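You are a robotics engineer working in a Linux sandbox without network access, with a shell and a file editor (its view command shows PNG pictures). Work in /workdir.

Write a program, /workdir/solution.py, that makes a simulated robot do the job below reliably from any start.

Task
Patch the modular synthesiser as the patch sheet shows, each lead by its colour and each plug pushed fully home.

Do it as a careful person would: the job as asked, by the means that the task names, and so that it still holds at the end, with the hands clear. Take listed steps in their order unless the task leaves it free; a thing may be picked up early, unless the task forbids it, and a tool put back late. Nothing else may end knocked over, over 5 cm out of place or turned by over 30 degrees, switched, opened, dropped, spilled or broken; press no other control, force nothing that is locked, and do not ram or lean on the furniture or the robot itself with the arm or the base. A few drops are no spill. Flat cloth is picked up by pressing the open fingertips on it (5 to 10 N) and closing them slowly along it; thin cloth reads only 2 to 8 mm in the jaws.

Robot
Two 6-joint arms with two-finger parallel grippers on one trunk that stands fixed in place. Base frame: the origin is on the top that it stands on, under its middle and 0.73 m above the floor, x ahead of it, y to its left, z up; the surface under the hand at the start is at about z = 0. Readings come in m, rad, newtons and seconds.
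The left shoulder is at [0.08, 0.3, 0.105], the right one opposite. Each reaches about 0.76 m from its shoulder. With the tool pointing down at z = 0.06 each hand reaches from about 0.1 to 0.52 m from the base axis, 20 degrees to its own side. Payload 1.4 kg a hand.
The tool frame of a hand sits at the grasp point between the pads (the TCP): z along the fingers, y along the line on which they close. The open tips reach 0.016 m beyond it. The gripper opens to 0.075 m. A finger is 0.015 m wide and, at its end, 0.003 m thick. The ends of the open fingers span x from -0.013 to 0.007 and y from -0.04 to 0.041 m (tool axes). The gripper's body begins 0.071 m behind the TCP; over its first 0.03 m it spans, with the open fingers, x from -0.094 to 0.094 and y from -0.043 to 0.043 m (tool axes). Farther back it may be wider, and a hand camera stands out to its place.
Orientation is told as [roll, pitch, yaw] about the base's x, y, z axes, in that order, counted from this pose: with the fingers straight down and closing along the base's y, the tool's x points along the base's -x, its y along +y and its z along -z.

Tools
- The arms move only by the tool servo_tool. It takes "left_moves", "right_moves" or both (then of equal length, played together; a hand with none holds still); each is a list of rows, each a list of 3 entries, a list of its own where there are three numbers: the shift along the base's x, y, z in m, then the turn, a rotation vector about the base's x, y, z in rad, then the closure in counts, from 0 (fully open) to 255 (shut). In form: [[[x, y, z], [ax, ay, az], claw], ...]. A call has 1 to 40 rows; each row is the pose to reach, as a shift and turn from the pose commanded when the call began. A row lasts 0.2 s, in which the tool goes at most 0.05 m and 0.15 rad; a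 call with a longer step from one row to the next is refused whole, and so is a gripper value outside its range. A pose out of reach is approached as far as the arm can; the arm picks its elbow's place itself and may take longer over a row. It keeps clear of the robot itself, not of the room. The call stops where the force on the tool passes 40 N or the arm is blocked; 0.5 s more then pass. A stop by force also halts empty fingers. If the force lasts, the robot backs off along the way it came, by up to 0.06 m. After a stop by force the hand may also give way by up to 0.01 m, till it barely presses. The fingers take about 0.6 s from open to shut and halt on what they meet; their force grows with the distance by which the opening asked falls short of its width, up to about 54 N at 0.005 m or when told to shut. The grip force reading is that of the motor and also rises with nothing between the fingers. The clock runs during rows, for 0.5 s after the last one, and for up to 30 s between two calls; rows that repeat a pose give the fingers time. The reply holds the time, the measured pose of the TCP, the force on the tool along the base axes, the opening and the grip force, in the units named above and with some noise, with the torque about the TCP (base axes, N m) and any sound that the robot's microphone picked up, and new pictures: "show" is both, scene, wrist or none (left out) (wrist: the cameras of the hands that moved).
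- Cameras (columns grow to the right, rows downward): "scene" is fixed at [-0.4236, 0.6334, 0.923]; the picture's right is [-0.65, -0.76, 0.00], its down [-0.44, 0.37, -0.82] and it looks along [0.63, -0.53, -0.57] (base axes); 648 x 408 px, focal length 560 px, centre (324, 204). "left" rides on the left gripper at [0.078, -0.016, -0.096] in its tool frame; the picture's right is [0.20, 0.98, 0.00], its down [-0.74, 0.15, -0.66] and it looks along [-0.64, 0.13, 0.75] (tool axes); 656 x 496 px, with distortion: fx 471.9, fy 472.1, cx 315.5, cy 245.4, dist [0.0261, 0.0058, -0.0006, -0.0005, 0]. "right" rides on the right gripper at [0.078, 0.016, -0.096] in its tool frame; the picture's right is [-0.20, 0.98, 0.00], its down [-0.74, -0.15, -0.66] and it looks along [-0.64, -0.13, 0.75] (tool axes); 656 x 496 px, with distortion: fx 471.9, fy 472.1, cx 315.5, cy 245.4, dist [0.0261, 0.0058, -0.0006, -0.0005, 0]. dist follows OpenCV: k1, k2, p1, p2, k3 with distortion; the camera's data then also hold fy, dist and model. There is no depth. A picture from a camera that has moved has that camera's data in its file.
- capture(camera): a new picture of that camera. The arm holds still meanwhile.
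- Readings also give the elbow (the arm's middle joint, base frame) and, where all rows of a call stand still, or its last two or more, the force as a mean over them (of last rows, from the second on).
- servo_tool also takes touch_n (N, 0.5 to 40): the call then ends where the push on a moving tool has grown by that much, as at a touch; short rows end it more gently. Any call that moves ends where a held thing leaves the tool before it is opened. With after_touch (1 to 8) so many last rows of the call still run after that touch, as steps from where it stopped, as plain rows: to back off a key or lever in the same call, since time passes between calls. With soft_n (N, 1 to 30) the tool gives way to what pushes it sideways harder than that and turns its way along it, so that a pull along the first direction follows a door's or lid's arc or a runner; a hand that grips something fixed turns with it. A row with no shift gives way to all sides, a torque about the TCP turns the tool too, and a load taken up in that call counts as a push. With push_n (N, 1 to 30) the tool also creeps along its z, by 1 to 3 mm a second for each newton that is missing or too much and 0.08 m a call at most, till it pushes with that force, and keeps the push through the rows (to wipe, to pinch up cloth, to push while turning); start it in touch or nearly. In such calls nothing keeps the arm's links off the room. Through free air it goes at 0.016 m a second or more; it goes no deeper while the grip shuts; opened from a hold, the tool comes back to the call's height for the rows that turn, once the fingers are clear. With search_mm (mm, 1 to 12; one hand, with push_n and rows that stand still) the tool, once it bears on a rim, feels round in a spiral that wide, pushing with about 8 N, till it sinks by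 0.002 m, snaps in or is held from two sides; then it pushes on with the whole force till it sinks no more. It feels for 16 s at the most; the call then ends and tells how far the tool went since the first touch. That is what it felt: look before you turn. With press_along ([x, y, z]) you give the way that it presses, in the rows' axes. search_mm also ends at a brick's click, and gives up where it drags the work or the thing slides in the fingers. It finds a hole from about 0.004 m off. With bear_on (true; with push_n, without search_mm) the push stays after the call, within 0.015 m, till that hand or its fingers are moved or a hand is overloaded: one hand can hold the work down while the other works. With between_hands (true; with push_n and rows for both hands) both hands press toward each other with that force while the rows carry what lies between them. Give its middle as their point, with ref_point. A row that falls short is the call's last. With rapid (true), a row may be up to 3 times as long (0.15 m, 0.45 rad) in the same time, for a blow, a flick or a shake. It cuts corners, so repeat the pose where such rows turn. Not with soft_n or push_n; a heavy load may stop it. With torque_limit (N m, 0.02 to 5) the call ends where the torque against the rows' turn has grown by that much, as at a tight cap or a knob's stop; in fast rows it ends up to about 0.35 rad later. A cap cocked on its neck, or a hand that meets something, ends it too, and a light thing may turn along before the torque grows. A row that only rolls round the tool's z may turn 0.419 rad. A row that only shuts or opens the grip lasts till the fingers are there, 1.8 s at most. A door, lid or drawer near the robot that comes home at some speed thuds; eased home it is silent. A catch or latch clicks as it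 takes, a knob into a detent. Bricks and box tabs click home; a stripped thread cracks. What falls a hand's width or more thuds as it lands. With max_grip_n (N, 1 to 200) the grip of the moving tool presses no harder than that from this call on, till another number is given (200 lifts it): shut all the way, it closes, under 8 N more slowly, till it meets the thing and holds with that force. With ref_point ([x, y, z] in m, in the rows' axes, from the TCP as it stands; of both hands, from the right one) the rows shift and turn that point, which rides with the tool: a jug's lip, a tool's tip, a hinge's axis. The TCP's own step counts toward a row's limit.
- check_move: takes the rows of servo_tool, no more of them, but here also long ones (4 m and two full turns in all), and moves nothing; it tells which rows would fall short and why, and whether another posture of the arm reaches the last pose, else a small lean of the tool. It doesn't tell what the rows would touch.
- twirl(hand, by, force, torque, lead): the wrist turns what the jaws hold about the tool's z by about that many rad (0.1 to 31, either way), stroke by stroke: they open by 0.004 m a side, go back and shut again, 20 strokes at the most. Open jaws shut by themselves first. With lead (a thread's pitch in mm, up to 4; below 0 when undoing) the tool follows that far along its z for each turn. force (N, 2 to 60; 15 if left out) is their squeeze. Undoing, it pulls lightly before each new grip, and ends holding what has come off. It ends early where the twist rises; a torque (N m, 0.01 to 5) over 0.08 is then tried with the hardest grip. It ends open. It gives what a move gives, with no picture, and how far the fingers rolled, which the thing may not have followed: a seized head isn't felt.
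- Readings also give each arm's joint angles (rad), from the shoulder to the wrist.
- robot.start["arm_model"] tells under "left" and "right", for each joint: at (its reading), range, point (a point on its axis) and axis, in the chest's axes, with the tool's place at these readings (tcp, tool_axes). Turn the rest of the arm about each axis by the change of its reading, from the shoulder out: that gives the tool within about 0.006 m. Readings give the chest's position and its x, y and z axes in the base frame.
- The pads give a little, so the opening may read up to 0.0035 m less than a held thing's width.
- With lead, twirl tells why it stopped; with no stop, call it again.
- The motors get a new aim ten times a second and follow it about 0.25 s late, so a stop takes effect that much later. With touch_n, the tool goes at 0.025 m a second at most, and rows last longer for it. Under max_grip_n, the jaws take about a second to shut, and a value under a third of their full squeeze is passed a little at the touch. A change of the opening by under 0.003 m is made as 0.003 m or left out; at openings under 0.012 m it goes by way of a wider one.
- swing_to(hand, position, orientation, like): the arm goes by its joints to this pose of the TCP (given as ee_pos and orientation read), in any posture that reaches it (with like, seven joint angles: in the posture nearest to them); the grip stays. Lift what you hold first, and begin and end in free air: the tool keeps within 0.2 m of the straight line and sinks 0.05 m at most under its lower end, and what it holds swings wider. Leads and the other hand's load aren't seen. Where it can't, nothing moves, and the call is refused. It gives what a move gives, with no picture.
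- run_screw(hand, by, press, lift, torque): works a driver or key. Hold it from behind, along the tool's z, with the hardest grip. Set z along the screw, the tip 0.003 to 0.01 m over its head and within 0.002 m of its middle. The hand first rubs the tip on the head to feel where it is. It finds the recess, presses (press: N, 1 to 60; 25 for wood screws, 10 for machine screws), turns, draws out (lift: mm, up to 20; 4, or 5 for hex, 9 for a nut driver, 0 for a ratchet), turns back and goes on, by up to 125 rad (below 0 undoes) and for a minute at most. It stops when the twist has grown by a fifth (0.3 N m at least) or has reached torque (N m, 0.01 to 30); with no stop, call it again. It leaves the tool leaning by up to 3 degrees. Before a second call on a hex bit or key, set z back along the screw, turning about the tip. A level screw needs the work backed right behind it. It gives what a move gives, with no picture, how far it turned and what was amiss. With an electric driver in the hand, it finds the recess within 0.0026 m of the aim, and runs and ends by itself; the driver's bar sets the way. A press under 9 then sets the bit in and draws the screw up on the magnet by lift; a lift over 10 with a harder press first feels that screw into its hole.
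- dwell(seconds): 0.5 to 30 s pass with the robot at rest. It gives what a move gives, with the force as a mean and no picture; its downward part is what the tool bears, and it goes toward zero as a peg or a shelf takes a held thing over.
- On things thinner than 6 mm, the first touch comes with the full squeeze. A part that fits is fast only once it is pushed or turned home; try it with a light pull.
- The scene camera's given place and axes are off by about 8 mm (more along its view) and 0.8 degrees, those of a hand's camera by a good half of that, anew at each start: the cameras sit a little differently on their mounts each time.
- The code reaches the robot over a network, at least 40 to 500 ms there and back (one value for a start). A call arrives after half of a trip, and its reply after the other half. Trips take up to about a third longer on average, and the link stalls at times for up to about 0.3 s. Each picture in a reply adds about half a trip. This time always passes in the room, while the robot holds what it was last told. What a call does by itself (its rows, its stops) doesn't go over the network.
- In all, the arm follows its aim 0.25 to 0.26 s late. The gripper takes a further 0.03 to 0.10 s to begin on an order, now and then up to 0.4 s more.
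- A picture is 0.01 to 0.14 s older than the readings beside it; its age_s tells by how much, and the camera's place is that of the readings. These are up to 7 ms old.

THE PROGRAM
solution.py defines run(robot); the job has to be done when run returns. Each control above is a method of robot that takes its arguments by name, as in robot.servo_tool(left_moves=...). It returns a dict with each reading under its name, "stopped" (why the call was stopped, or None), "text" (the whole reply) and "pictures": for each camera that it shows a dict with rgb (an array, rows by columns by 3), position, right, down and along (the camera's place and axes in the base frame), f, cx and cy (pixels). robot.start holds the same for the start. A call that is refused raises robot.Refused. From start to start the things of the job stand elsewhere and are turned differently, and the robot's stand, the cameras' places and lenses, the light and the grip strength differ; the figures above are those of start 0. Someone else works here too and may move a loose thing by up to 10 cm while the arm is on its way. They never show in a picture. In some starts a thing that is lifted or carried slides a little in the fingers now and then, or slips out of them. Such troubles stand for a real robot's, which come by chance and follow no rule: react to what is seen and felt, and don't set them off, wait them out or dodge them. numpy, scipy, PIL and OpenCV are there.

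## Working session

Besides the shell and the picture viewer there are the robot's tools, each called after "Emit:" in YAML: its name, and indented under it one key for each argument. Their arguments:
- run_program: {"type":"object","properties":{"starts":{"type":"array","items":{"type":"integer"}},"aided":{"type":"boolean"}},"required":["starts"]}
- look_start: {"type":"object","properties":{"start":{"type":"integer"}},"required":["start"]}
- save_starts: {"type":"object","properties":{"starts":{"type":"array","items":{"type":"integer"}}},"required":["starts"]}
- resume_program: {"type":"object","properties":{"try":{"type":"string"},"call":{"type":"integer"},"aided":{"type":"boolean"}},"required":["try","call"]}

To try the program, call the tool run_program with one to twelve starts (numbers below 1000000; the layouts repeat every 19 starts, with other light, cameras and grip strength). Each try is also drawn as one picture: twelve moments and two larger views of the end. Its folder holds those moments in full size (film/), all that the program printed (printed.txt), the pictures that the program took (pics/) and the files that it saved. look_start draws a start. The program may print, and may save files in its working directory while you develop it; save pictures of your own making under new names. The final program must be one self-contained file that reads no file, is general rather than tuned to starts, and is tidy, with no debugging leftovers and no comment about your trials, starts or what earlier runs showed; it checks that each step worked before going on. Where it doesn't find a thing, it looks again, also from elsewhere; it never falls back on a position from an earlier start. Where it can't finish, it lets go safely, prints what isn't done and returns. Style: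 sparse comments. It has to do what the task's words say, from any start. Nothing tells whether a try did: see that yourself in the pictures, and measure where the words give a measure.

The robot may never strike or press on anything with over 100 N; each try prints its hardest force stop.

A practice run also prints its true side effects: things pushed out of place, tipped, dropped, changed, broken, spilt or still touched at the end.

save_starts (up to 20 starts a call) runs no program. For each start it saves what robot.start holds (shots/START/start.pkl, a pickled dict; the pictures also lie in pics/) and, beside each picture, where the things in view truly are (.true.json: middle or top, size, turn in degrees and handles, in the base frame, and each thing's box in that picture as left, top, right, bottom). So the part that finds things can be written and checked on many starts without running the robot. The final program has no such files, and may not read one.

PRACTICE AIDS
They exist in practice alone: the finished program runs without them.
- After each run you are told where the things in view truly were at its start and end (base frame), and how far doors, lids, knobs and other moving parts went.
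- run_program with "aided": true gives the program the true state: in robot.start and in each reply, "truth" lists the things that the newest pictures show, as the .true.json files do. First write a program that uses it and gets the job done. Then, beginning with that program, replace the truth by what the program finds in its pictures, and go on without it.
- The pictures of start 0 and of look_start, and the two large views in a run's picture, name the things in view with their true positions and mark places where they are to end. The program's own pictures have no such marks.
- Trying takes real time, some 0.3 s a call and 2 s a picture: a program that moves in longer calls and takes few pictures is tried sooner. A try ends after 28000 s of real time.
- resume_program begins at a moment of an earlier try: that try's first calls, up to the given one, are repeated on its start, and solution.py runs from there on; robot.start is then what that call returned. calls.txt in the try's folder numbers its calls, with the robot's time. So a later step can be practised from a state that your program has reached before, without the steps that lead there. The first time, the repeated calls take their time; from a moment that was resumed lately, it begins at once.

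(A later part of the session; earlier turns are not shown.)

```bash
cd /workdir; cat src/a_geom.py src/c_arm.py src/d_scene.py
```

```text
"""Patch a modular synthesiser as its patch sheet shows."""
from itertools import product

import cv2
import numpy as np
from scipy.optimize import least_squares
from scipy.spatial.transform import Rotation

rad = np.radians
norm = np.linalg.norm
UP = np.array([0.0, 0.0, 1.0])
TOOL_DOWN = np.diag([-1.0, 1.0, -1.0])
JOINTS = [0, 1, 3, 4, 5, 6]
MAX_OPENING, PICK_OPENING = 0.075, 0.028
STIFFNESS = np.array([80.0, 80.0, 80.0, 10.0, 10.0, 10.0])
USUAL_OFFSETS, OFFSET_SPREAD = rad([0, 1.4, -0.6, 2.3, 0, 0]), rad([1.3, 0.8, 0.8, 1.5, 2, 2])

# In the tool's frame: a fingertip, where a plug is pinched, and a finger's sections (z, thickness, least x).
TIP = np.array([0.005, 0.0015, 0.016])
PINCH = np.array([-0.003, 0.0, 0.012])
FINGER = np.array([[0.016, 0.002, -0.005], [-0.015, 0.0075, -0.022], [-0.036, 0.016, -0.045], [-0.056, 0.024, -0.088]])

# The panel's frame: x toward the knobs, y to the left, origin in the middle of its face.
COLUMN, ROW, PANEL_Z = 0.052, 0.037, 0.052
SOCKETS = [(c, r) for c in range(6) for r in range(3) if (c, r) not in ((0, 2), (2, 2))]
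JACKS = np.array([[0.024 - r * ROW, (2.5 - c) * COLUMN, 0.0] for c, r in SOCKETS])
HALF_DEPTH, HALF_WIDTH = 0.084, 0.169
SHEET_SCALE, SHEET_LEAN = 1.067, rad(30)

# A plug, measured from the middle of its body toward its pin: body, tail and cable, as (place, radius) of their rims.
BODY_R, PIN_END = 0.0058, 0.0268
PLUG = np.array([[(0.0128, BODY_R), (-0.0146, BODY_R)], [(-0.012, 0.0045), (-0.023, 0.0028)], [(-0.021, 0.002), (-0.045, 0.002)]])

# Slants (degrees) at which a plug may be taken, with their costs, and where its middle lies once it is swung in.
SLANTS = {22: 0.3, 32: 0.0, 46: 0.3, 60: 0.4, 68: 0.7, 76: 1.2, 84: 2.0, 92: 5.0, 105: 9.0, 120: 9.5,
          -60: 9.5, -75: 9.0, -90: 8.5, -105: 9.0, -120: 9.5}
WIPED = np.array([-0.004, 0.0, 0.018])

# Hue from, hue to (degrees) and least saturation.
COLOURS = {"red": (-15, 10, 0.45), "orange": (13, 28.5, 0.63), "yellow": (42, 60, 0.58),
           "green": (90, 160, 0.28), "blue": (200, 235, 0.38), "purple": (245, 300, 0.28)}


def unit(v):
    return np.asarray(v, float) / max(norm(v), 1e-12)


def rot(v):
    return cv2.Rodrigues(np.asarray(v, float))[0]


def rotvec(R):
    return Rotation.from_matrix(R).as_rotvec()


def yawed(angle):
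    return rot([0.0, 0.0, angle])


def heading(v):
    return np.arctan2(v[1], v[0])


def level(v):
    return np.array([v[0], v[1], 0.0])


def direction(azimuth, rise=0.0):
    return np.array([np.cos(azimuth) * np.cos(rise), np.sin(azimuth) * np.cos(rise), np.sin(rise)])


def wrapped(angle):
    return (angle + np.pi) % (2 * np.pi) - np.pi


def angle_between(a, b):
    return np.arccos(np.clip(unit(a) @ unit(b), -1, 1))


def turn_onto(a, b):
    return rot(unit(np.cross(a, b)) * angle_between(a, b))


def facing(azimuth, lean=0.0):
    """Tool axes with the camera looking toward the azimuth and the fingers leaning that way."""
    return yawed(azimuth) @ rot([0.0, -lean, 0.0]) @ TOOL_DOWN


def holding(axis, slant, roll=0.0):
    """Tool axes that hold a plug with this axis from above, its pin slanting toward the camera by that much."""
    down = rot(axis * roll) @ unit(axis * axis[2] - UP) * np.sign(slant)
    x, z = axis * np.sin(slant) - down * np.cos(slant), axis * np.cos(slant) + down * np.sin(slant)
    return np.c_[x, np.cross(z, x), z]


def planned_hold(slant):
    """Where a plug is to sit in the fingers (see in_hand): the flatter it is taken, the nearer to its pin."""
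    ahead = np.clip(0.006 * (abs(slant) - rad(60)), -0.004, 0.003)
    return np.r_[PINCH - ahead * np.array([np.sin(slant), 0, np.cos(slant)]), slant, 0]


def claw_for(opening):
    return int(round(255 * (1 - opening / MAX_OPENING)))


class Chain:
    """An arm's kinematics."""

    def __init__(self, model, chest):
        self.home = np.array(model["at"])[JOINTS]
        self.low, self.high = np.array(model["range"])[JOINTS].T
        self.high[3] -= rad(4)
        self.points = np.array(model["point"])[JOINTS] + chest
        self.axes = np.array([unit(a) for a in np.array(model["axis"])[JOINTS]])
        self.tcp = np.array(model["tcp"]) + chest
        self.tool = Rotation.from_matrix(np.array(model["tool_axes"]).T).as_matrix()

    def forward(self, q):
        """The tool's place and axes, and each joint's point and axis."""
        R, t = np.eye(3), np.zeros(3)
        points, axes = np.empty((6, 3)), np.empty((6, 3))
        for i, (point, axis) in enumerate(zip(self.points, self.axes)):
            points[i], axes[i] = R @ point + t, R @ axis
            R = R @ rot(axis * (q[i] - self.home[i]))
            t = points[i] - R @ point
        return R @ self.tcp + t, R @ self.tool, points, axes

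    def inverse(self, p, R, q=None, shift=0.0, margin=0.0, weight=0.2):
        """Joint angles nearest to the pose, and by how much they miss it."""
        q = (self.home if q is None else q).copy()
        miss = np.inf
        for _ in range(60):
            at, axes_at, points, axes = self.forward(q)
            error = np.r_[p - at, weight * rotvec(R @ axes_at.T)]
            before, miss = miss, norm(error)
            if miss < 2e-5 or abs(before - miss) < 2e-3 * miss:
                break
            J = np.vstack([np.cross(axes, at - points).T, weight * axes.T])
            step = np.linalg.solve(J.T @ J + 1e-4 * np.eye(6), J.T @ error)
            q = np.clip(q + step * min(1, 0.5 / abs(step).max()), self.low + shift + margin, self.high + shift - margin)
        return q, miss


class Arm:
    """One arm. Poses are true ones: the readings corrected by the joint offsets found at the start."""

    def __init__(self, robot, name, readings):
        self.robot, self.name, self.readings = robot, name, readings
        self.side = 1 if name == "left" else -1
        self.chain = Chain(readings["arm_model"][name], np.array(readings["chest position"]))
        self.base = level(self.chain.points[0])
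        self.offsets = USUAL_OFFSETS
        self.gains = np.ones(3)
        self.claw = 0
        self.sounds = ""
        picture = readings["pictures"][name]
        p, R = self.aim = self.read_pose()
        axes = np.c_[picture["right"], picture["down"], picture["along"]]
        self.eye, self.eye_axes = R.T @ (picture["position"] - p), Rotation.from_matrix(R.T @ axes).as_matrix()

    def read(self, what):
        return np.array(self.readings[f"{self.name}_{what}"])

    def read_pose(self):
        return self.read("ee_pos"), Rotation.from_euler("xyz", self.read("orientation")).as_matrix() @ TOOL_DOWN

    def read_joints(self):
        q = self.read("joint angles")[JOINTS]
        at, axes_at, points, axes = self.chain.forward(q)
        p, R = self.read_pose()
        J = np.vstack([np.cross(axes, at - points).T, 0.2 * axes.T])
        return q + np.linalg.solve(J.T @ J + 1e-3 * np.eye(6), J.T @ np.r_[p - at, 0.2 * rotvec(R @ axes_at.T)])

    def joints(self):
        return self.read_joints() + self.offsets

    def aimed_joints(self):
        return self.chain.inverse(*self.aim, self.read_joints())[0] + self.offsets

    def pose(self, q=None):
        return self.chain.forward(self.joints() if q is None else q)[:2]

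    def place_of(self, point):
        p, R = self.pose()
        return p + R @ point

    def nearest(self, p, R, near=None, margin=0.02, weight=0.2):
        return self.chain.inverse(np.asarray(p, float), R, near, self.offsets, margin, weight)

    def seed(self, p, R):
        outward = heading(p - self.base)
        q = self.chain.home.copy()
        q[[0, 5]] = np.sign(self.chain.axes[[0, 5], 2]) * [outward, wrapped(heading(R[:, 1]) - np.pi / 2 - outward)]
        return q

    def solve(self, p, R, margin=0.04):
        near = self.seed(p, R)
        if abs(near[5]) > 2.7:
            return None
        q, miss = self.nearest(p, R, near, margin)
        return q if miss < 5e-4 else None

    def note(self, reply):
        self.readings.update(reply)
        self.sounds += str(reply.get("heard") or "")
        return reply

    def send(self, path, claw=None, **options):
        """Aim at these joint angles, one row each or more where the step is long. False if the arm was stopped."""
        self.claw = self.claw if claw is None else int(claw)
        aims = [self.aim]
        for q in path:
            (p0, R0), (p, R) = aims[-1], self.pose(np.clip(q - self.offsets, self.chain.low, self.chain.high))
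            turn = rotvec(R @ R0.T)
            count = int(max(norm(p - p0) / 0.048, norm(turn) / 0.145)) + 1
            aims += [(p0 + (p - p0) * k / count, rot(turn * k / count) @ R0) for k in range(1, count + 1)]
        for first in range(1, len(aims), 40):
            p0, R0 = self.aim
            rows = aims[first:first + 40]
            moves = [[(p - p0).tolist(), rotvec(R @ R0.T).tolist(), self.claw] for p, R in rows]
            if self.note(self.robot.servo_tool(**{f"{self.name}_moves": moves}, **options))["stopped"]:
                self.aim = self.read_pose()
                return False
            self.aim = rows[-1]
        return True

    def trim(self):
        """At rest in free air: draw the remembered aim, which drifts, toward where the arm is."""
        (aim, aimed), (p, R) = self.aim, self.read_pose()
        self.aim = aim + np.clip(0.25 * (p - aim), -0.001, 0.001), rot(np.clip(0.25 * rotvec(R @ aimed.T), -0.004, 0.004)) @ aimed

    def between(self, q0, q1, step=0.035):
        poses = [self.pose(q0 + (q1 - q0) * k / 4) for k in range(5)]
        steps = [max(norm(a[0] - b[0]) / step, norm(rotvec(a[1] @ b[1].T)) / 0.13) for a, b in zip(poses, poses[1:])]
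        count = int(4 * max(steps)) + 1
        return [q0 + (q1 - q0) * k / count for k in range(1, count + 1)]

    def through(self, stations, step=0.035):
        stations = [self.aimed_joints(), *stations]
        return [q for a, b in zip(stations, stations[1:]) for q in self.between(a, b, step)]

    def shifted(self, q, shift, weight=0.2):
        p, R = self.pose(q)
        return self.nearest(p + shift, R, q, 0.01, weight)[0]

    def nudge(self, shift, step=0.008):
        return self.send(self.through([self.shifted(self.aimed_joints(), shift)], step))

    def bring(self, point, target, R, step=0.012):
        return self.send(self.through([self.nearest(target - R @ point, R, self.aimed_joints(), 0.01, 0.05)[0]], step))

    def settle(self, point, target, along):
        """Work against the joints' friction until a point of the tool lies on the line through the target."""
        for _ in range(3):
            error = target - self.place_of(point)
            error -= along * (error @ along)
            if norm(error) < 0.0015:
                break
            self.nudge(0.8 * error)

    def pushing(self, q, force, point):
        """The aim that makes the soft joints, standing at q, bear with this force on a point of the tool."""
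        p, R, points, axes = self.chain.forward(q)
        return q + np.cross(axes, p + R @ point - points) @ force / STIFFNESS

    def grip(self, claw, force=200):
        return self.send([self.aimed_joints()] * 3, claw, max_grip_n=force)

    def finger_sections(self, opening):
        return np.array([[[[x, way * (opening / 2 + y), z] for x, y in ((0.0065, 0), (0.0065, thick), (rear, 0.6 * thick), (rear, 0))]
                          for z, thick, rear in FINGER] for way in (1, -1)])

    def view(self, picture):
        p, R = self.pose()
        sections = self.finger_sections(self.read("opening"))
        solids = [finger[k:k + 2].reshape(-1, 3) for finger in sections for k in range(len(FINGER) - 1)]
        solids.append(np.array([[x, y, z] for x in (0.008, -0.094) for y in (-0.05, 0.05) for z in (-0.056, -0.09)]))
        return View(picture, p + R @ self.eye, R @ self.eye_axes, self.gains, [solid @ R.T + p for solid in solids])

    def look(self):
        return self.view(self.note(self.robot.capture(camera=self.name))["pictures"][self.name])

    def spheres(self, q, opening):
        """Middles and radii of spheres that cover the hand and the arm, with some room to spare."""
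        p, R, points, axes = self.chain.forward(q)
        sections = self.finger_sections(opening)
        shares = np.linspace(0, 1, 5)[:, None, None, None, None]
        fingers = (sections[:, :-1] * (1 - shares) + sections[:, 1:] * shares).reshape(-1, 3)
        plate = [[x, y, -0.075] for x in (0.004, -0.044, -0.09) for y in (-0.04, 0.04)]
        hand = np.vstack([fingers, plate, [self.eye, [0.03, 0, -0.11], [-0.044, 0, -0.115], [-0.044, 0, -0.165]]])
        links = [points[4] + 0.02 * axes[4], *np.linspace(points[3], points[2], 5), *np.linspace(points[2], self.base, 5)]
        radii = np.r_[0.001 + 0.09 * (0.016 - fingers[:, 2]), [0.012] * 6, 0.022, 0.015, 0.04, 0.04, [0.048] * 11]
        return np.vstack([hand @ R.T + p, links]), radii

    def find_eye(self, views):
        """Correct the camera's place on the hand by where it sees the open fingertips."""
        view = views[0]
        dark = (np.mean([v.dark() for v in views], axis=0) > 0.6).astype(np.uint8)
        tips = np.array([TIP * [1, way, 1] + [0, way * self.read("opening") / 2, 0] for way in (1, -1)])
        seen = [find_fingertip(dark, uv) for uv in view.lens((tips - self.eye) @ self.eye_axes)]
        if any(uv is None for uv in seen):
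            return False

        def residuals(x):
            uv = view.lens((tips - self.eye - x[:3]) @ self.eye_axes @ rot(x[3:]))
            return np.r_[(uv - seen).ravel() / 0.3, x[:3] / 0.01, x[3:] / 0.005]

        x = least_squares(residuals, np.zeros(6)).x
        self.eye, self.eye_axes = self.eye + x[:3], self.eye_axes @ rot(x[3:])
        return True

    def holds_plug(self):
        return 0.009 < self.read("opening") < 0.0128

    def held_plug(self, view, colour, guess):
        """How a plug of that colour sits in the fingers (see in_hand), or None."""
        p, R = self.pose()
        front = (EDGES[:, 0] > 0) & (EDGES[:, 2] > 0)
        image = np.dstack([np.sqrt(view.smooth), cv2.blur(view.mask(colour, 0.04).astype(np.float32), (3, 3))])
        spread = np.diag([0.0025, 0.0005, 0.005, 0.14, 0.018])
        spread[:3, :3] = spread[:3, :3] @ rot([0, -guess[3], 0])
        random = np.random.default_rng(0)
        trials = 1.3 * random.normal(size=(2500, 5))
        for width in 0.5 * 0.72 ** np.arange(11):
            centre, axis = in_hand(guess + trials @ spread)
            steps = edge_strengths(view, image, p + centre @ R.T, axis @ R.T)
            strengths = 1 - 1.5 / (1.5 + norm(steps[..., :3], axis=2))
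            scores = strengths @ EDGES[:, 5] + 0.5 * steps[:, front, 3].sum(1) - 0.15 * (trials ** 2).sum(1)
            order = np.argsort(-scores)
            best = trials[order[:25]]
            trials = np.vstack([best, np.repeat(best, 24, axis=0) + width * random.normal(size=(600, 5)) * random.random((600, 5))
                                + 0.7 * (random.choice(best, 600) - random.choice(best, 600)) * (width < 0.3)])
        hold = guess + best[0] @ spread
        centre, axis = in_hand(hold)
        coloured = sample(image[..., 3], view.pixels(p + (centre + np.outer([0, 0.004, 0.008, 0.02, 0.023], axis)) @ R.T))
        D('hold',mm(hold[:3]),deg(hold[3:]),round(scores[order[0]],1),coloured.round(1),self.read('opening'),true_slant(self,colour)) #DBG
        fits = scores[order[0]] > 25 and coloured[:3].max() > 0.5 and coloured[3:].min() < 0.5
        return hold if fits and self.holds_plug() else None


class Panel:
    """The synthesiser's place, and a map of the print on its face by which a hand's camera finds its own place."""

    CELL = 0.0005

    def __init__(self):
        self.p, self.R = np.array([0.28, 0.0, PANEL_Z]), np.eye(3)
        self.sightings = []
        x, y = np.mgrid[-0.082:0.05:self.CELL, -0.154:0.154:self.CELL]
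        self.cells = np.dstack([x, y, 0 * x])
        self.print = np.ones(x.shape, np.float32)
        self.sharpness = np.zeros(x.shape, np.float32)

    def at(self, x, y, z=0.0):
        return self.p + self.R @ [x, y, z]

    def local(self, points):
        return (points - self.p) @ self.R

    def jack(self, index):
        return self.at(*JACKS[index])

    def place(self, p, R):
        self.p, self.R = level(p) + PANEL_Z * UP, yawed(heading(R[:, 0]))

    def sight(self, arm, view):
        """Look for the jacks in a view, and note them if there is no doubt which is which."""
        uv = panel_rings(view)
        matches = grid_matches(view, uv, PANEL_Z * UP, np.eye(3))
        best = [match for match in matches if len(match[0]) == len(matches[0][0])]
        if not best:
            return False
        jacks, seen, p, R = min(best, key=lambda match: norm(match[2] - self.p))
        if not self.sightings:
            self.place(p, R)
        expected = any(sighting[0] is arm for sighting in self.sightings) and norm(p - self.p) < 0.02
        if not (len(jacks) >= 12 and len(best) == 1 or len(jacks) >= 6 and expected):
            return False
        self.sightings.append((arm, arm.read_joints(), view.lens, JACKS[jacks], uv[seen]))
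        flat, _, sharpness = self.flatten(view, p, R)
        better = sharpness > self.sharpness
        self.print[better], self.sharpness[better] = flat[better], sharpness[better]
        return True

    def white_balance(self, view):
        points = self.cells[::8, ::8].reshape(-1, 3) @ self.R.T + self.p
        white = np.median(sample(view.smooth, view.pixels(points[view.sees(points)])), axis=0)
        return np.clip(white.mean() / white, 0.8, 1.25)

    def calibrate(self, arms):
        """Find the arms' joint offsets together with the panel's place."""
        def residuals(x):
            errors = []
            for arm, q, lens, jacks, uv in self.sightings:
                p, R = arm.pose(q + (x[:6] if arm is arms[0] else x[6:12]))
                points = jacks @ yawed(x[14]).T + [x[12], x[13], PANEL_Z]
                errors.append((lens(((points - p) @ R - arm.eye) @ arm.eye_axes) - uv).ravel() / 4)
            return np.r_[np.concatenate(errors), (x[:12] - np.tile(USUAL_OFFSETS, 2)) / np.tile(OFFSET_SPREAD, 2)]

        x = least_squares(residuals, np.r_[arms[0].offsets, arms[1].offsets, self.p[:2], heading(self.R[:, 0])], loss="soft_l1").x
        arms[0].offsets, arms[1].offsets = x[:6], x[6:12]
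        self.place(x[12:14], yawed(x[14]))

    def flatten(self, view, p, R):
        """The face as seen from above: its brightness, each cell's pixel, and pixels per mm (0 where it is hidden)."""
        points = self.cells @ R.T + p
        uv = np.clip(view.pixels(points), -99, 9999).astype(np.float32)
        coloured = (view.hsv[..., 1] > 0.3) & (view.smooth.max(2) - view.smooth.min(2) > 22)
        free = 1 - cv2.dilate(view.hand | coloured.astype(np.uint8), disc(5))
        seen = (cv2.remap(free, uv, None, cv2.INTER_NEAREST) > 0) & (view.depth(points) > 0.03)
        grey = cv2.remap(view.grey, uv, None, cv2.INTER_LINEAR, borderMode=cv2.BORDER_REPLICATE)
        ground = cv2.blur(cv2.dilate(grey * seen, np.ones((31, 31), np.uint8)), (15, 15))
        flat = np.where(seen, np.minimum(grey / np.maximum(0.9 * ground, 1), 1), 1).astype(np.float32)
        return flat, uv, seen * 0.001 * view.f * abs((view.p - p) @ R[:, 2]) / ((points - view.p) ** 2).sum(2)

    def track(self, view):
        """The panel's place and axes as this view has them, or None."""
        corners = cv2.goodFeaturesToTrack(self.print, 400, 0.03, 9, blockSize=9).reshape(-1, 2).astype(int)

        def pose_of(x):
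            turn = rot(x[3:])
            return view.p + turn @ (self.p - view.p) + x[:3], turn @ self.R

        x, half = np.zeros(6), 14
        for reach, scale in ((30, 3.0), (8, 1.0), (3, 0.5)):
            flat, uv, sharpness = self.flatten(view, *pose_of(x))
            pad = half + reach
            flat = np.pad(flat, pad, constant_values=1)
            printed = np.pad(np.where(sharpness > 0, self.print, np.float32(1)) if reach < 10 else self.print, half, constant_values=1)
            usable = cv2.blur((sharpness > 0.45).astype(np.float32), (2 * half, 2 * half)) > 0.8
            points, pixels = [], []
            for column, row in corners[usable[corners[:, 1], corners[:, 0]]]:
                score = cv2.matchTemplate(flat[row:row + 2 * pad + 1, column:column + 2 * pad + 1],
                                          printed[row:row + 2 * half + 1, column:column + 2 * half + 1], cv2.TM_CCOEFF_NORMED)
                _, peak, _, (j, i) = cv2.minMaxLoc(score)
                if 0.65 < peak < 1 and 0 < min(i, j) and max(i, j) < 2 * reach:
                    fine = [(c - a) / (2 * (2 * b - a - c) + 1e-9) for a, b, c in (score[i, j - 1:j + 2], score[i - 1:i + 2, j])]
                    points.append(self.cells[row, column])
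                    pixels.append(sample(uv, np.array([column + j - reach, row + i - reach]) + fine))
            if len(points) < 6:
                return None

            def errors(y):
                p, R = pose_of(y)
                return view.pixels(np.array(points) @ R.T + p) - pixels

            for width in (6 * scale, scale):
                x = least_squares(lambda y: np.r_[errors(y).ravel() / width, y[:3] / 0.006, y[3:] / 0.02], x,
                                  loss="cauchy", x_scale=[1, 1, 1, 8, 8, 8]).x
            good = norm(errors(x), axis=1) < 3 * scale
        return pose_of(x) if good.sum() >= max(6, 0.4 * usable[corners[:, 1], corners[:, 0]].sum()) else None


def box_distance(points, middle, half):
    beyond = abs(points - middle) - half
    return norm(np.maximum(beyond, 0), axis=-1) + np.minimum(beyond.max(-1), 0)


class Room:
    """What the arms have to keep clear of, and ways through it."""

    def __init__(self, arms):
        self.arms = arms
        self.panel = Panel()
        self.sheet = None
        self.wall = 0.0
        self.seated = {}

    def sheet_pose(self):
        """The place and axes of the drawing on the patch sheet."""
        if self.sheet is None:
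            return self.panel.at(0.22, 0, 0.1), self.panel.R @ rot([0, SHEET_LEAN - np.pi / 2, 0])
        return self.sheet

    def distance(self, points):
        local = self.panel.local(points)
        p, R = self.sheet_pose()
        page = (points - p) @ R
        behind = (points - p) @ unit(level(R[:, 0]))
        posts = [((0.063, (2.5 - column) * COLUMN, 0), (0.009, 0.009, 0.016)) for column in range(6)]
        posts += [(JACKS[jack], (0.006, 0.006, 0.04)) for jack in self.seated]
        middles, halves = np.array(posts + [((0, 0, -0.03), (HALF_DEPTH, HALF_WIDTH, 0.03)),
                                            ((0, 0, -PANEL_Z), (HALF_DEPTH + 0.02, HALF_WIDTH + 0.02, 0.008))]).swapaxes(0, 1)
        return np.min([points[:, 2], box_distance(local[:, None], middles, halves).min(1),
                       np.max([page[:, 2], abs(page[:, 1]) - 0.21, points[:, 2] - 0.265, behind - 0.11], axis=0) - 0.008,
                       max(self.wall, 0.13) - behind,
                       np.hypot(np.maximum(points[:, 0] + 0.15 * points[:, 2], 0), points[:, 1]) - 0.05,
                       np.maximum(0.465 - abs(points[:, 1] - (p[1] + self.panel.p[1]) / 2), 0.25 - points[:, 0])], axis=0)

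    def clearance(self, arm, q, opening=0.012, lift=0.0):
        middles, radii = arm.spheres(q, opening)
        middles += lift * UP
        other = self.arms[arm is self.arms[0]]
        others, sizes = (part[-21:] for part in other.spheres(other.read("joint angles")[JOINTS] + other.offsets, 0))
        apart = norm(middles[-21:, None] - others, axis=2) - radii[-21:, None] - sizes
        return min((self.distance(middles[:-2]) - radii[:-2]).min(), apart.min() - 0.01)

    def raised(self, arm, q, height):
        return arm.shifted(q, max(height - arm.pose(q)[0][2], 0) * UP, weight=0.02)

    def travel(self, arm, goal, height=0.0, claw=None, step=0.035):
        """Go to these joint angles by a clear way, crossing over at that height or higher."""
        start, best = arm.aimed_joints(), None
        opening = max(arm.read("opening"), 0 if claw is None else MAX_OPENING * (1 - claw / 255))
        needed = min(0.008, self.clearance(arm, start, opening), self.clearance(arm, goal, opening)) - 0.001
        for top, inward in ((0, 0), (0.1, 0), (0.16, 0), (0.16, 0.06), (0.22, 0), (0.2, 0.12), (0.3, 0), (0.3, 0.15)):
            stations = [self.raised(arm, q, max(top, height)) for q in (start, goal)]
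            middle = self.raised(arm, np.mean(stations, axis=0), max(top, height))
            if inward:
                middle = arm.shifted(middle, inward * unit(level(arm.base - arm.pose(middle)[0])), weight=0.02)
            path = arm.through([q for q in (stations[0], middle, stations[1]) if min(norm(q - start), norm(q - goal)) > 0.02] + [goal], step)
            room = min(self.clearance(arm, q, opening) for q in path)
            if best is None or room > best[0]:
                best = room, path
            if room >= needed:
                break
        if best[0] < needed - 0.012 or not arm.send(best[1], claw):
            D('TRAVEL FAILED',best[0],needed) #DBG
            return False
        arm.trim()
        return True

    def viewpoint(self, arm, target, distance, azimuth, slope, opening=0.0):
        """Joint angles from which the camera sees the target, if it can toward that azimuth and that far from straight down."""
        options = [((turn / 50) ** 2 + ((lean + 25 - np.degrees(slope)) / 22) ** 2 + 6 * np.log(zoom) ** 2, turn, lean, zoom)
                   for turn in range(-135, 136, 15) for lean in range(-10, 71, 10) for zoom in (0.8, 1, 1.25, 1.55)]
        for _, turn, lean, zoom in sorted(options):
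            R = facing(azimuth + rad(turn), rad(lean))
            eye = target - zoom * distance * (R @ unit(arm.eye_axes @ [0, -0.28, 1]))
            p = eye - R @ arm.eye
            over_panel = box_distance(self.panel.local(p)[:2], 0, np.array([HALF_DEPTH, HALF_WIDTH])) < 0.05
            if p[2] < (0.06 if not over_panel else 0.17 if self.seated else 0.11) or norm(level(p - arm.base)) < 0.13:
                continue
            if self.distance(np.linspace(eye, target, 12)[:-2]).min() < 0:
                continue
            q = arm.solve(p, R)
            if q is not None and self.clearance(arm, q, opening) > 0.015:
                return q
        return None

    def look_at(self, arm, target, distance, azimuth, slope=rad(30), claw=255):
        q = self.viewpoint(arm, target, distance, azimuth, slope, MAX_OPENING * (1 - claw / 255))
        if q is None or not self.travel(arm, q, self.crossing_height(arm, q), claw):
            return None
        return arm.look()

    def crossing_height(self, arm, goal):
        """How high the tool has to stay on its way there, for the leads on the panel."""
        way = self.panel.local(np.linspace(arm.pose()[0], arm.pose(goal)[0], 8))
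        near = box_distance(way[:, :2], 0, np.array([HALF_DEPTH, HALF_WIDTH])).min() < 0.04
        return 0.0 if norm(way[0] - way[-1]) < 0.03 else 0.06 if not near else 0.18 if self.seated else 0.11

    def park(self, arm):
        y = arm.side * max(0.33, arm.side * self.panel.p[1] + 0.38)
        q = arm.nearest([0.24, y, 0.16], facing(0, rad(10)))[0]
        return self.travel(arm, q, self.crossing_height(arm, q))
```

```bash
cd /workdir; cat src/b_vision.py; cat dev/dbg.py; cat dev/mk.sh; cat dev/ld.py; cat dev/ed.py
```

```text
def disc(size):
    return cv2.getStructuringElement(cv2.MORPH_ELLIPSE, (size, size))


class View:
    """A picture, with the camera's place p and axes R in the base frame."""

    def __init__(self, picture, p, R, gains, fingers=()):
        self.p, self.R = p, R
        self.rgb = picture["rgb"].astype(np.float32) * np.float32(gains)
        self.f = picture["f"]
        self.K = np.array([[self.f, 0, picture["cx"]], [0, picture.get("fy", self.f), picture["cy"]], [0, 0, 1.0]])
        self.dist = np.array(picture.get("dist", np.zeros(5)), float)
        self.smooth = cv2.GaussianBlur(self.rgb, (0, 0), 0.7)
        self.grey = self.smooth.mean(2)
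        self.hsv = cv2.cvtColor(self.smooth / 255, cv2.COLOR_RGB2HSV)
        self.hand = cv2.dilate(self.silhouettes(fingers), disc(5))

    def silhouettes(self, solids):
        mask = np.zeros(self.grey.shape, np.uint8)
        for points in solids:
            uv = self.pixels(points[self.depth(points) > 0.015])
            if len(uv) > 2:
                cv2.fillConvexPoly(mask, cv2.convexHull(uv.round().astype(np.int32)), 1)
        return mask

    def rays(self, uv):
        flat = cv2.undistortPoints(np.asarray(uv, float).reshape(-1, 1, 2), self.K, self.dist).reshape(-1, 2)
        return np.c_[flat, np.ones(len(flat))] @ self.R.T

    def on_plane(self, uv, point, normal=UP):
        rays = self.rays(uv)
        return self.p + rays * ((point - self.p) @ normal / np.minimum(rays @ normal, -1e-3))[:, None]

    def depth(self, points):
        return (points - self.p) @ self.R[:, 2]

    def lens(self, local):
        z = np.maximum(local[..., 2], 1e-3)
        x, y = local[..., 0] / z, local[..., 1] / z
        k1, k2, p1, p2, k3 = self.dist
        r = np.minimum(x * x + y * y, 4)
        gain = 1 + r * (k1 + r * (k2 + r * k3))
        u = x * gain + 2 * p1 * x * y + p2 * (r + 2 * x * x)
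        v = y * gain + p1 * (r + 2 * y * y) + 2 * p2 * x * y
        return np.stack([u * self.K[0, 0] + self.K[0, 2], v * self.K[1, 1] + self.K[1, 2]], -1)

    def pixels(self, points):
        return self.lens((points - self.p) @ self.R)

    def inside(self, uv, border=0):
        rows, columns = self.grey.shape
        return ((uv >= border) & (uv <= np.array([columns, rows]) - 1 - border)).all(-1)

    def sees(self, points, border=5):
        uv = self.pixels(points)
        return (self.depth(points) > 0.03) & self.inside(uv, border) & (sample(self.hand, uv) < 0.5)

    def mask(self, colour, dimmest=0.1):
        low, high, saturation = COLOURS[colour]
        hue = (self.hsv[..., 0] - low) % 360
        return ((hue < high - low) & (self.hsv[..., 1] > saturation) & (self.hsv[..., 2] > dimmest)).astype(np.uint8)

    def dark(self):
        return ((self.grey < 85) & (self.smooth.max(2) - self.smooth.min(2) < 22)).astype(np.uint8)


def sample(image, uv):
    flat = np.clip(uv, -9, 9999).astype(np.float32).reshape(-1, *np.atleast_2d(uv).shape[-2:])
    values = cv2.remap(image.astype(np.float32, copy=False), flat[..., 0], flat[..., 1], cv2.INTER_LINEAR)
    return values.reshape(np.shape(uv)[:-1] + image.shape[2:])


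def find_fingertip(dark, near):
    """The end of the dark finger that comes into the picture from below."""
    u, v = np.round(near).astype(int)
    window = cv2.morphologyEx(dark[v - 50:v + 70, u - 70:u + 70], cv2.MORPH_OPEN, np.ones((3, 3), np.uint8))
    labels = cv2.connectedComponents(window)[1]
    bottom = labels[-1][labels[-1] > 0]
    if not len(bottom):
        return None
    finger = labels == np.bincount(bottom).argmax()
    widths = finger.sum(1)
    top = np.argmax(widths > 0)
    if not 0 < top < 100 or not 7 < widths[top + 4] < 20 or not 15 < widths[top + 15] < 36:
        return None
    columns = np.nonzero(finger[top + 1:top + 5])[1]
    return np.array([u - 70 + columns.mean(), v - 50 + top + 0.5 - min(widths[top] / 7, 1)])


def find_rings(view):
    """Grey rings round a dark hole on a light ground: column, row and width in pixels."""
    ground = cv2.morphologyEx(cv2.GaussianBlur(view.grey, (0, 0), 1.2), cv2.MORPH_CLOSE, np.ones((71, 71), np.uint8))
    shade = view.grey / np.maximum(ground, 1)
    turns = np.linspace(0, 2 * np.pi, 32, endpoint=False)
    radii = np.linspace(0, 1.4, 29)
    rings = []
    for threshold in (0.8, 0.72, 0.62):
        for outline in cv2.findContours((shade < threshold).astype(np.uint8), cv2.RETR_LIST, cv2.CHAIN_APPROX_NONE)[0]:
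            if not 16 < len(outline) < 260:
                continue
            centre, (a, b), slant = cv2.fitEllipse(outline)
            if min(a, b) < max(3.5, 0.18 * max(a, b)) or abs(cv2.contourArea(outline) / (np.pi * a * b / 4) - 1) > 0.12:
                continue
            if any(norm(np.subtract(centre, ring[:2])) < ring[2] / 2 for ring in rings):
                continue
            spokes = np.c_[(a / 2 + 0.4) * np.cos(turns), (b / 2 + 0.4) * np.sin(turns)] @ yawed(rad(slant))[:2, :2].T
            profile = sample(shade, centre + spokes[:, None] * radii[:, None])
            core, band, outer = profile[:, :4].mean(), np.median(profile[:, 14:17]), np.median(profile[:, 25:])
            if core > band - 0.08 or band > outer - 0.15 or profile[:, 15].std() > 0.08 or profile[:, 25].std() > 0.09:
                continue
            edge = radii[16] + 0.05 * (np.clip((outer - profile[:, 16:26]) / (outer - band), 0, 1).sum(1) - 0.5)
            centre, size, _ = cv2.fitEllipse((centre + spokes * edge[:, None]).astype(np.float32))
            rings.append((*centre, max(size)))
    return np.array(rings).reshape(-1, 3)


def refine_pose(view, points, uv, R, t):
    turn, shift = cv2.solvePnPRefineLM(np.ascontiguousarray(points), np.ascontiguousarray(uv), view.K, view.dist,
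                                       rotvec(R).reshape(3, 1), t.reshape(3, 1).copy())
    return rot(turn.ravel()), shift.ravel()


def grid_matches(view, uv, origin, axes, scale=1.0, slack=1.2):
    """Ways to lay the jacks' pattern over marks that lie near a plane, fullest first: (jacks, marks, place, axes)."""
    if len(uv) < 4:
        return []
    spots = (view.on_plane(uv, origin, axes[:, 2]) - origin) @ axes @ [1, 1j, 0]
    pattern = JACKS * scale
    grid = pattern @ [1, 1j, 0]
    guesses = {}
    for a in spots:
        for turn in np.r_[(spots - a) / (1j * COLUMN), (spots - a) / ROW] / scale:
            if 0.7 < abs(turn) < 1.4 and abs(np.angle(turn)) < 0.75:
                for node in grid:
                    gaps = abs((a + (grid - node) * turn)[:, None] - spots)
                    hit = np.nonzero(gaps.min(1) < 0.011)[0]
                    if len(hit) >= 4:
                        guesses[tuple(hit), tuple(gaps.argmin(1)[hit])] = a - node * turn, np.angle(turn)
    found = {}
    for (hit, seen), (centre, yaw) in sorted(guesses.items(), key=lambda guess: -len(guess[0][0]))[:60]:
        R, t = view.R.T @ axes @ yawed(yaw), view.R.T @ (origin + axes @ [centre.real, centre.imag, 0] - view.p)
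        for tolerance in (6, 2 * slack, slack):
            R, t = refine_pose(view, pattern[list(hit)], uv[list(seen)], R, t)
            gaps = norm(view.lens(pattern @ R.T + t)[:, None] - uv, axis=2)
            hit = np.nonzero(gaps.min(1) < tolerance)[0]
            seen = gaps.argmin(1)[hit]
            if len(hit) < 4:
                break
        if len(hit) >= 4 and (view.R @ R)[:, 2] @ axes[:, 2] > 0.97:
            found[tuple(hit), tuple(seen)] = hit, seen, view.p + view.R @ t, view.R @ R
    return sorted(found.values(), key=lambda match: -len(match[0]))


def panel_rings(view):
    rings = find_rings(view)
    if not len(rings):
        return rings[:, :2]
    depths = view.depth(view.on_plane(rings[:, :2], PANEL_Z * UP))
    return rings[abs(rings[:, 2] * depths / view.f / 0.012 - 1) < 0.35, :2]


def read_sheet(view, origin, axes):
    """The drawing's place and axes and, if all of it is in view, the jacks of each colour."""
    size = 0.017 * view.f / view.depth(origin)
    marks, colours = list(find_rings(view)[:, :2]), {}
    for colour in COLOURS:
        dots = cv2.morphologyEx(view.mask(colour), cv2.MORPH_OPEN, disc(int(0.4 * size) | 1))
        for middle in cv2.connectedComponentsWithStats(dots)[3][1:]:
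            colours[len(marks)] = colour
            marks.append(middle)
    matches = grid_matches(view, np.array(marks), origin, axes, SHEET_SCALE, slack=2.5)
    if not matches or (len(matches) > 1 and len(matches[1][0]) == len(matches[0][0])):
        return None
    jacks, seen, p, R = matches[0]
    patch = {}
    for jack, mark in zip(jacks, seen):
        if mark in colours:
            patch.setdefault(colours[mark], []).append(int(jack))
    nodes = SHEET_SCALE * JACKS @ R.T + p
    dotted = sum(sample(view.mask(colour), view.pixels(nodes)) > 0.5 for colour in COLOURS).sum()
    whole = view.sees(nodes).all() and dotted == 2 * len(patch) and all(len(pair) == 2 for pair in patch.values())
    return p, R, patch if whole else {}


def local_mean(image, where, sigma):
    weight = where.astype(np.float32)
    total = cv2.GaussianBlur(image * weight[..., None], (0, 0), sigma)
    return total / (cv2.GaussianBlur(weight, (0, 0), sigma)[..., None] + 1e-6)


class Outline:
    """How far each pixel is covered by one colour, to fit plugs to."""

    def __init__(self, view, colour, dimmest=0.1):
        self.view, self.saturation = view, COLOURS[colour][2]
        self.mask = cv2.morphologyEx(view.mask(colour, dimmest), cv2.MORPH_OPEN, np.ones((2, 2), np.uint8), anchor=(0, 0))
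        self.mask = cv2.morphologyEx(view.mask(colour, dimmest) & cv2.dilate(self.mask, disc(5)), cv2.MORPH_CLOSE, disc(5))
        core, outside = cv2.erode(self.mask, disc(3)), cv2.dilate(self.mask, disc(7)) == 0
        behind = local_mean(view.rgb, outside, 2.0)
        span = local_mean(view.rgb, core, 2.0) - behind
        self.cover = np.clip(((view.smooth - behind) * span).sum(2) / ((span * span).sum(2) + 1), 0, 1)
        self.cover[outside] = 0
        self.cover[cv2.erode(core, disc(3)) > 0] = 1
        self.known = cv2.dilate(view.hand & (self.mask == 0), disc(5)) == 0

    def distance(self, uv, centre, axis):
        """How far outside a plug's silhouette these pixels lie."""
        across = unit(np.cross(axis, self.view.p - centre))
        turns = np.linspace(0, 2 * np.pi, 24, endpoint=False)
        circle = np.outer(np.cos(turns), across) + np.outer(np.sin(turns), np.cross(axis, across))
        nearest = np.inf
        for part in PLUG:
            rim = self.view.pixels(centre + part[:, :1, None] * axis + part[:, 1:, None] * circle).reshape(-1, 2)
            hull = rim[cv2.convexHull(rim.astype(np.float32), returnPoints=False).ravel()]
            normals = (np.roll(hull, -1, axis=0) - hull)[:, ::-1] * [1, -1]
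            normals /= norm(normals, axis=1, keepdims=True) + 1e-12
            nearest = np.minimum(nearest, (uv @ normals.T - (hull * normals).sum(1)).max(1))
        return nearest

    def band(self, centre, axis, reach, step):
        """The pixels near a plug's outline, their distance from it, and which of them can be seen."""
        ends = self.view.pixels(np.array([centre + 0.013 * axis, centre - 0.026 * axis]))
        extra = 1.3 * BODY_R * self.view.f / self.view.depth(centre) + reach
        low, high = np.clip([ends.min(0) - extra, ends.max(0) + extra], -100, 800).astype(int)
        uv = np.mgrid[low[0]:high[0] + 1:step, low[1]:high[1] + 1:step].reshape(2, -1).T
        uv = uv[((uv - ends[1]) @ (ends[0] - ends[1]) > 0) | (norm(uv - ends.mean(0), axis=1) < extra)]
        distance = self.distance(uv, centre, axis)
        uv, distance = uv[abs(distance) < reach], distance[abs(distance) < reach]
        seen = self.view.inside(uv)
        seen[seen] = self.known[uv[seen, 1], uv[seen, 0]]
        return uv, distance, seen

    def fit(self, pose_of, x, prior, blurs=(0.2, 0.12, 0.06, 0.03, 0.0)):
        """The parameters x whose plug, as pose_of gives it, fits the colour's edges best."""
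        x = np.array(x, float)
        for blur in blurs:
            centre, axis = pose_of(x)
            if not 0.06 < self.view.depth(centre) < 0.8:
                break
            soft = max(blur * 2 * BODY_R * self.view.f / self.view.depth(centre), 0.7)
            step = max(1, int(soft))
            uv, _, seen = self.band(centre, axis, 3 * soft + 1, step)
            uv = uv[seen]
            if len(uv) < 20:
                break
            cover = self.cover[uv[:, 1], uv[:, 0]]

            def residuals(y):
                model = 0.5 - 0.5 * np.tanh(self.distance(uv, *pose_of(y)) / (2 * soft))
                return np.r_[(model - cover) * step * 1.2 / np.sqrt(soft), prior(y)]

            for _ in range(3):
                r = residuals(x)
                J = np.array([(residuals(x + 1e-6 * e) - r) / 1e-6 for e in np.eye(len(x))]).T
                change = np.linalg.lstsq(J, -r, rcond=None)[0]
                x = next((x + k * change for k in (0.8, 0.3) if norm(residuals(x + k * change)) < norm(r)), x)
        return x

    def judge(self, centre, axis):
        """The share of a plug's outline that is in view, and the share of that which doesn't fit."""
        if not 0.06 < self.view.depth(centre) < 0.8:
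            return 0.0, 1.0
        slack = max(0.0004 * self.view.f / self.view.depth(centre), 0.8)
        uv, distance, seen = self.band(centre, axis, 3.5 * slack, 1)
        clear = seen & (abs(distance) > slack)
        if clear.sum() < 20:
            return 0.0, 1.0
        return seen.mean(), np.mean((self.cover[uv[clear, 1], uv[clear, 0]] > 0.5) != (distance[clear] < 0))

    def plugs(self, ignored):
        """The plugs in view, as (centre, axis toward the pin), and the places of what may be more of them."""
        view = self.view
        rows, columns = np.nonzero(self.mask)
        if not len(rows):
            return [], []
        uv = np.c_[columns, rows]
        thickness = cv2.distanceTransform(self.mask, cv2.DIST_L2, 5)[rows, columns]
        depths = np.minimum(view.depth(view.on_plane(uv, BODY_R * UP)), 0.5)
        core = np.zeros_like(self.mask)
        core[rows, columns] = thickness * depths / view.f > 0.0043
        count, labels = cv2.connectedComponents(core & (ignored == 0))
        plugs, hints = [], []
        for label in range(1, count):
            part = labels[rows, columns] == label
            widest = thickness[part].max()
            part &= thickness > 0.75 * widest
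            if part.sum() < 10 or view.hsv[rows[part], columns[part], 1].mean() < self.saturation + 0.04:
                continue
            ray = view.rays(uv[part].mean(0))[0]
            middle = view.p + ray * min(BODY_R * view.f / widest, depths[part].mean())
            if middle[2] > 0.12 or view.depth(middle) > 0.48:
                continue
            spread = np.cov(view.on_plane(uv[part], middle)[:, :2].T)
            plug = self.best_plug(middle, heading(np.linalg.eigh(spread)[1][:, 1]))
            if plug is None:
                hints.append(middle)
            elif all(norm(plug[0] - other[0]) > 0.008 for other in plugs):
                plugs.append(plug)
        return plugs, hints

    def misfit(self, uv, centre, axis):
        model = 0.5 - 0.5 * np.tanh(self.distance(uv, centre, axis) / 1.4)
        return ((model - self.cover[uv[:, 1], uv[:, 0]]) ** 2).sum()

    def best_plug(self, middle, azimuth):
        def pose_of(x):
            return x[:3], direction(x[3], x[4])

        sight = unit(middle - self.view.p)
        across = unit(direction(azimuth) - sight * (direction(azimuth) @ sight))
        fits = []
        for turn in rad([25, -25, 155, -155]):
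            axis = across * np.cos(turn) + sight * np.sin(turn)
            guess = np.r_[middle, heading(axis), np.arcsin(axis[2])]
            plug = pose_of(self.fit(pose_of, guess, lambda x: (x - guess) / [0.02, 0.02, 0.01, 1, 0.4]))
            seen, wrong = self.judge(*plug)
            if seen > 0.75 and wrong < 0.07 and -0.02 < plug[0][2] < 0.12:
                fits.append(plug)
        if not fits:
            return None
        uv, _, seen = self.band(*fits[0], 6, 1)
        self.dbg=[(round(self.misfit(uv[seen], *plug)),round(np.degrees(np.arcsin(plug[1][2])))) for plug in fits] #DBG
        return min(fits, key=lambda plug: self.misfit(uv[seen], *plug))


def in_hand(x):
    """A held plug's centre and axis in the tool's frame, from its place, its slant and its skew."""
    slant, skew = x[..., 3], x[..., 4]
    return x[..., :3], np.stack([np.sin(slant) * np.cos(skew), np.sin(skew), np.cos(slant) * np.cos(skew)], -1)


def plug_edges():
    """Points on a plug's edges: along, across and toward the camera, the normal along and across, and a weight."""
    half = [(s, 1.75, 0, 0, 1, 1.0) for s in np.linspace(18, 24, 5)] + [(s, 1.75, 0, 0, 1, -0.7) for s in (27.5, 29, 30.5)]
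    half += [(26.7, 0.3, 0, 1, 0, 2.5), (25.9, 1.15, 0, 0.5, 0.87, 1.5)]
    half += [(s, 5.8, 0, 0, 1, 0.6) for s in np.linspace(-13, 12, 12)] + [(s, 6.35 + 0.155 * s, 0, 0, 1, 0.5) for s in (-17.5, -19.5, -21.5)]
    half += [(s, r, np.sqrt(5.8 ** 2 - r ** 2), np.sign(s), 0, weight) for s, weight in ((-14.6, 0.8), (12.8, 1.0)) for r in np.linspace(2.4, 5.2, 5)]
    return np.vstack([np.array(half) * [0.001, 0.001 * side, 0.001, 1, side, 1] for side in (1, -1)])


EDGES = plug_edges()


def edge_strengths(view, image, centre, axis):
    """For many poses of a plug, how much the image's channels step across each point of its edges."""
    along, aside, toward, forward, sideways, _ = EDGES.T[..., None]
    centre, axis = centre[:, None], axis[:, None]
    across = np.cross(axis, view.p - centre)
    across /= norm(across, axis=2, keepdims=True)
    face_seen = ((view.p - centre) * axis).sum(2, keepdims=True) > along
    points = centre + along * axis + aside * across + toward * np.where(face_seen & (along > 0), -1, 1) * np.cross(across, axis)
    step = 0.0004 * (forward * axis + sideways * across)
    return sample(image, view.pixels(points - step)) - sample(image, view.pixels(points + step))


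import pickle, sys, glob, time, traceback
np.set_printoptions(precision=4,suppress=True,linewidth=200)
LOG=[];MOV=[];NOTES=[];G=dict(calls=0,pics=0,job=None,t=0)
class Counting:
    def __init__(s,r): s.r=r; s.start=r.start; s.Refused=r.Refused
    def __getattr__(s,n):
        f=getattr(s.r,n)
        def g(*a,**k):
            r=f(*a,**k);G['calls']+=1;G['pics']+=len(r.get('pictures') or {});G['t']=r.get('t',G['t'])
            odd=[l for l in r['text'].split('\n') if l and not l.startswith(('left_','right_','chest','head ','t:','left j','right j','stops so'))]
            if n!='capture' and (odd or r['stopped']): D('said',r['stopped'] or '',[o[:150] for o in odd if not r['stopped'] or r['stopped'] not in o])
            return r
        return g
def fmt(x):
    if isinstance(x,(float,np.floating)): return f'{x:.4g}'
    return str(x)
def D(*a): NOTES.append(f"[{len(LOG)} c{G['calls']} t{G['t']:.0f}] "+' '.join(fmt(x) for x in a))
def mm(v): return np.round(np.asarray(v)*1000,1)
def deg(v): return np.round(np.degrees(v),1)
_look=Arm.look
def look(self,tag=None):
    v=_look(self);f=sys._getframe(1)
    while f.f_code.co_name in('look_at',): f=f.f_back
    rd={k:x for k,x in self.readings.items() if k not in('pictures','text')}
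    pic=self.readings['pictures'][self.name]
    rd['pictures']={self.name:{k:x for k,x in pic.items() if k!='rgb'}}
    LOG.append(dict(tag=tag or f.f_code.co_name,cam=self.name,vp=v.p,vR=v.R,gains=self.gains,pose=self.pose(),k=G['pics']-1,call=G['calls'],**rd))
    return v
Arm.look=look
def scene(robot,tag=''):
    r=robot.capture(camera='scene'); LOG.append(dict(tag=tag,cam='scene',k=G['pics']-1,call=G['calls'],**r))
_send=Arm.send
def send(self,path,claw=None,**o):
    q0=self.joints();a0=self.aimed_joints();r=_send(self,path,claw,**o)
    MOV.append(dict(arm=self.name,q0=q0,a0=a0,a=self.aimed_joints(),rows=len(path),opt=o,n=len(LOG),call=G['calls'],q=self.joints(),F=self.read('contact_force'),ok=r,by=sys._getframe(1).f_code.co_name,by2=sys._getframe(2).f_code.co_name));return r
Arm.send=send
def state(a,tag=''):
    p,R=a.pose(); D(tag,f"p={mm(p)} z={R[:,2].round(2)} F={a.read('contact_force')} open={a.read('opening')} gf={a.read('gripper_force')}")
def truth(a,c,both=False):
    for t in a.readings.get('truth') or []:
        if t['name']==c+' patch plug' and (both or norm(np.array(t['centre'])-a.pose()[0])<0.05): D('      true',t['centre'],t['yaw'],t['tilt'],t['foot_top_z'])
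def true_slant(a,c):
    p,R=a.pose();T=[t for t in a.readings.get('truth') or [] if t['name']==c+' patch plug' and norm(t['centre']-p)<0.05]
    if not T: return ''
    t=min(T,key=lambda t:norm(t['centre']-p));al=np.arange(0,120.,0.5);tilt=np.degrees(np.arccos(-(R[2,0]*np.sin(rad(al))+R[2,2]*np.cos(rad(al)))));k=tilt.argmin()
    return f"true {al[k+abs(tilt[k:]-t['tilt']).argmin()]}"
def checkpoint(tag=''):
    j=G['job'];rb=j.arms[0].robot;rd=j.arms[0].readings;pics=rd['pictures']
    for a in j.arms:a.robot=None
    rd['pictures']={};si=j.panel.sightings;j.panel.sightings=[];ce=j.panel.cells;j.panel.cells=None
    pickle.dump(j,open(f"ck{G['calls']}.pkl",'wb'));D('CHECKPOINT',G['calls'],tag)
    for a in j.arms:a.robot=rb
    rd['pictures']=pics;j.panel.sightings=si;j.panel.cells=ce
def restore(robot,run,call):
    class U(pickle.Unpickler):
        def find_class(s,m,n): return globals()[n] if n in('Job','Arm','Chain','Panel','Room') else super().find_class(m,n)
    j=U(open(glob.glob(f'/workdir/runs/{run}*/ck{call}.pkl')[0],'rb')).load()
    j.arms[0].readings.update(robot.start);j.panel.cells=Panel().cells
    for a in j.arms:a.robot=robot
    G['job']=j;G['calls']=call;return j
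G.update(fails=0,maxfails=6,t0=time.time())
def failed(f):
    G['fails']+=f;D('FAIL' if f else 'OK','real',time.time()-G['t0'],'cpu',time.process_time())
    if G['fails']>=G['maxfails']: raise StopIteration
def dump():
    for l in LOG: l['total']=G['pics']
    pickle.dump(LOG,open('log.pkl','wb'));pickle.dump(MOV,open('mov.pkl','wb'));open('notes.txt','w').write('\n'.join(NOTES)+'\n')
import types
_m=sys.modules['sol']=types.ModuleType('sol')
for _c in(Job,Arm,Chain,Panel,Room): _c.__module__='sol';setattr(_m,_c.__name__,_c)
_init=Job.__init__
def init(self,robot): G['job']=self;_init(self,robot)
Job.__init__=init
main=run
def run(robot):
    try: main(Counting(robot))
    except StopIteration: print("gave up",G["job"].room.seated)
    except Exception: D(traceback.format_exc());print(traceback.format_exc()[-900:])
    finally: dump()
cd /workdir; cat src/*.py dev/dbg.py "$@" > solution.py
def D(*a): print(*a)
mm=lambda v:np.round(np.asarray(v)*1000,1);deg=lambda v:np.round(np.degrees(v),1)
import glob as _g
for _f in sorted(_g.glob('/workdir/src/*.py')): exec(compile(open(_f).read(),_f,'exec'))
import pickle,sys,time,glob,re;sys.path.insert(0,'/workdir/dev');from mont import mont
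np.set_printoptions(precision=4,suppress=True,linewidth=200)
def rundir(r): return glob.glob(f'/workdir/runs/{r}')[0] if glob.glob(f'/workdir/runs/{r}') else glob.glob(f'/workdir/runs/{r}*')[0]
def load(r):
    L=pickle.load(open(rundir(r)+'/log.pkl','rb'))
    for l in L: l['dir']=rundir(r)
    return L
ST=pickle.load(open('/workdir/shots/9/start.pkl','rb'))
def pic(l):
    p=l['pictures'][l['cam']]
    if 'rgb' not in p: p=dict(p,rgb=cv2.imread(sorted(glob.glob(l['dir']+'/pics/*.png'),key=lambda f:int(re.findall(r'(\d+)_\w+.png',f)[0]))[l['k']-l['total']])[...,::-1].copy())
    return p
def armof(l):
    rd=dict(ST);rd['arm_model']=l.get('arm_model',rd['arm_model']);a=Arm(None,l['cam'],rd);rd.update(l);p,R=l['pose']
    q=a.read_joints();a.offsets=a.chain.inverse(p,R,q,0,-1)[0]-q;a.eye=R.T@(l['vp']-p);a.eye_axes=R.T@l['vR'];a.gains=l['gains'];return a
def vw(l): return armof(l).view(pic(l))
def bgr(l): return np.ascontiguousarray(pic(l)['rgb'][...,::-1])
def flip(im): return np.ascontiguousarray(im[::-1,::-1])
def draw_plug(im,o,ce,ax,col=(255,255,0)):
    uv,d,seen=o.band(ce,ax,0.5,1);ok=o.view.inside(uv)
    im[uv[ok,1],uv[ok,0]]=(0,0,255);im[uv[seen,1],uv[seen,0]]=col
    cv2.circle(im,tuple(o.view.pixels(ce+PIN_END*ax).round().astype(int)),1,col,-1)
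def ckpt(run,call):
    class U(pickle.Unpickler):
        def find_class(s,m,n): return globals()[n] if n in('Job','Arm','Chain','Panel','Room') else super().find_class(m,n)
    j=U(open(rundir(run)+f'/ck{call}.pkl','rb')).load();j.panel.cells=Panel().cells;return j
def sub(f,a,b):
    f='/workdir/src/'+{'a':'a_geom','b':'b_vision','c':'c_arm','d':'d_scene','e':'e_job'}[f]+'.py' if len(f)==1 else f
    s=open(f).read(); assert s.count(a)==1,(f,a,s.count(a)); open(f,'w').write(s.replace(a,b))
def swap(f,start,end,b):
    f='/workdir/src/'+{'a':'a_geom','b':'b_vision','c':'c_arm','d':'d_scene','e':'e_job'}[f]+'.py' if len(f)==1 else f
    s=open(f).read(); assert s.count(start)==1,(f,start,s.count(start)); i=s.index(start); j=s.index(end,i+1) if end else len(s); open(f,'w').write(s[:i]+b+s[j:])
```

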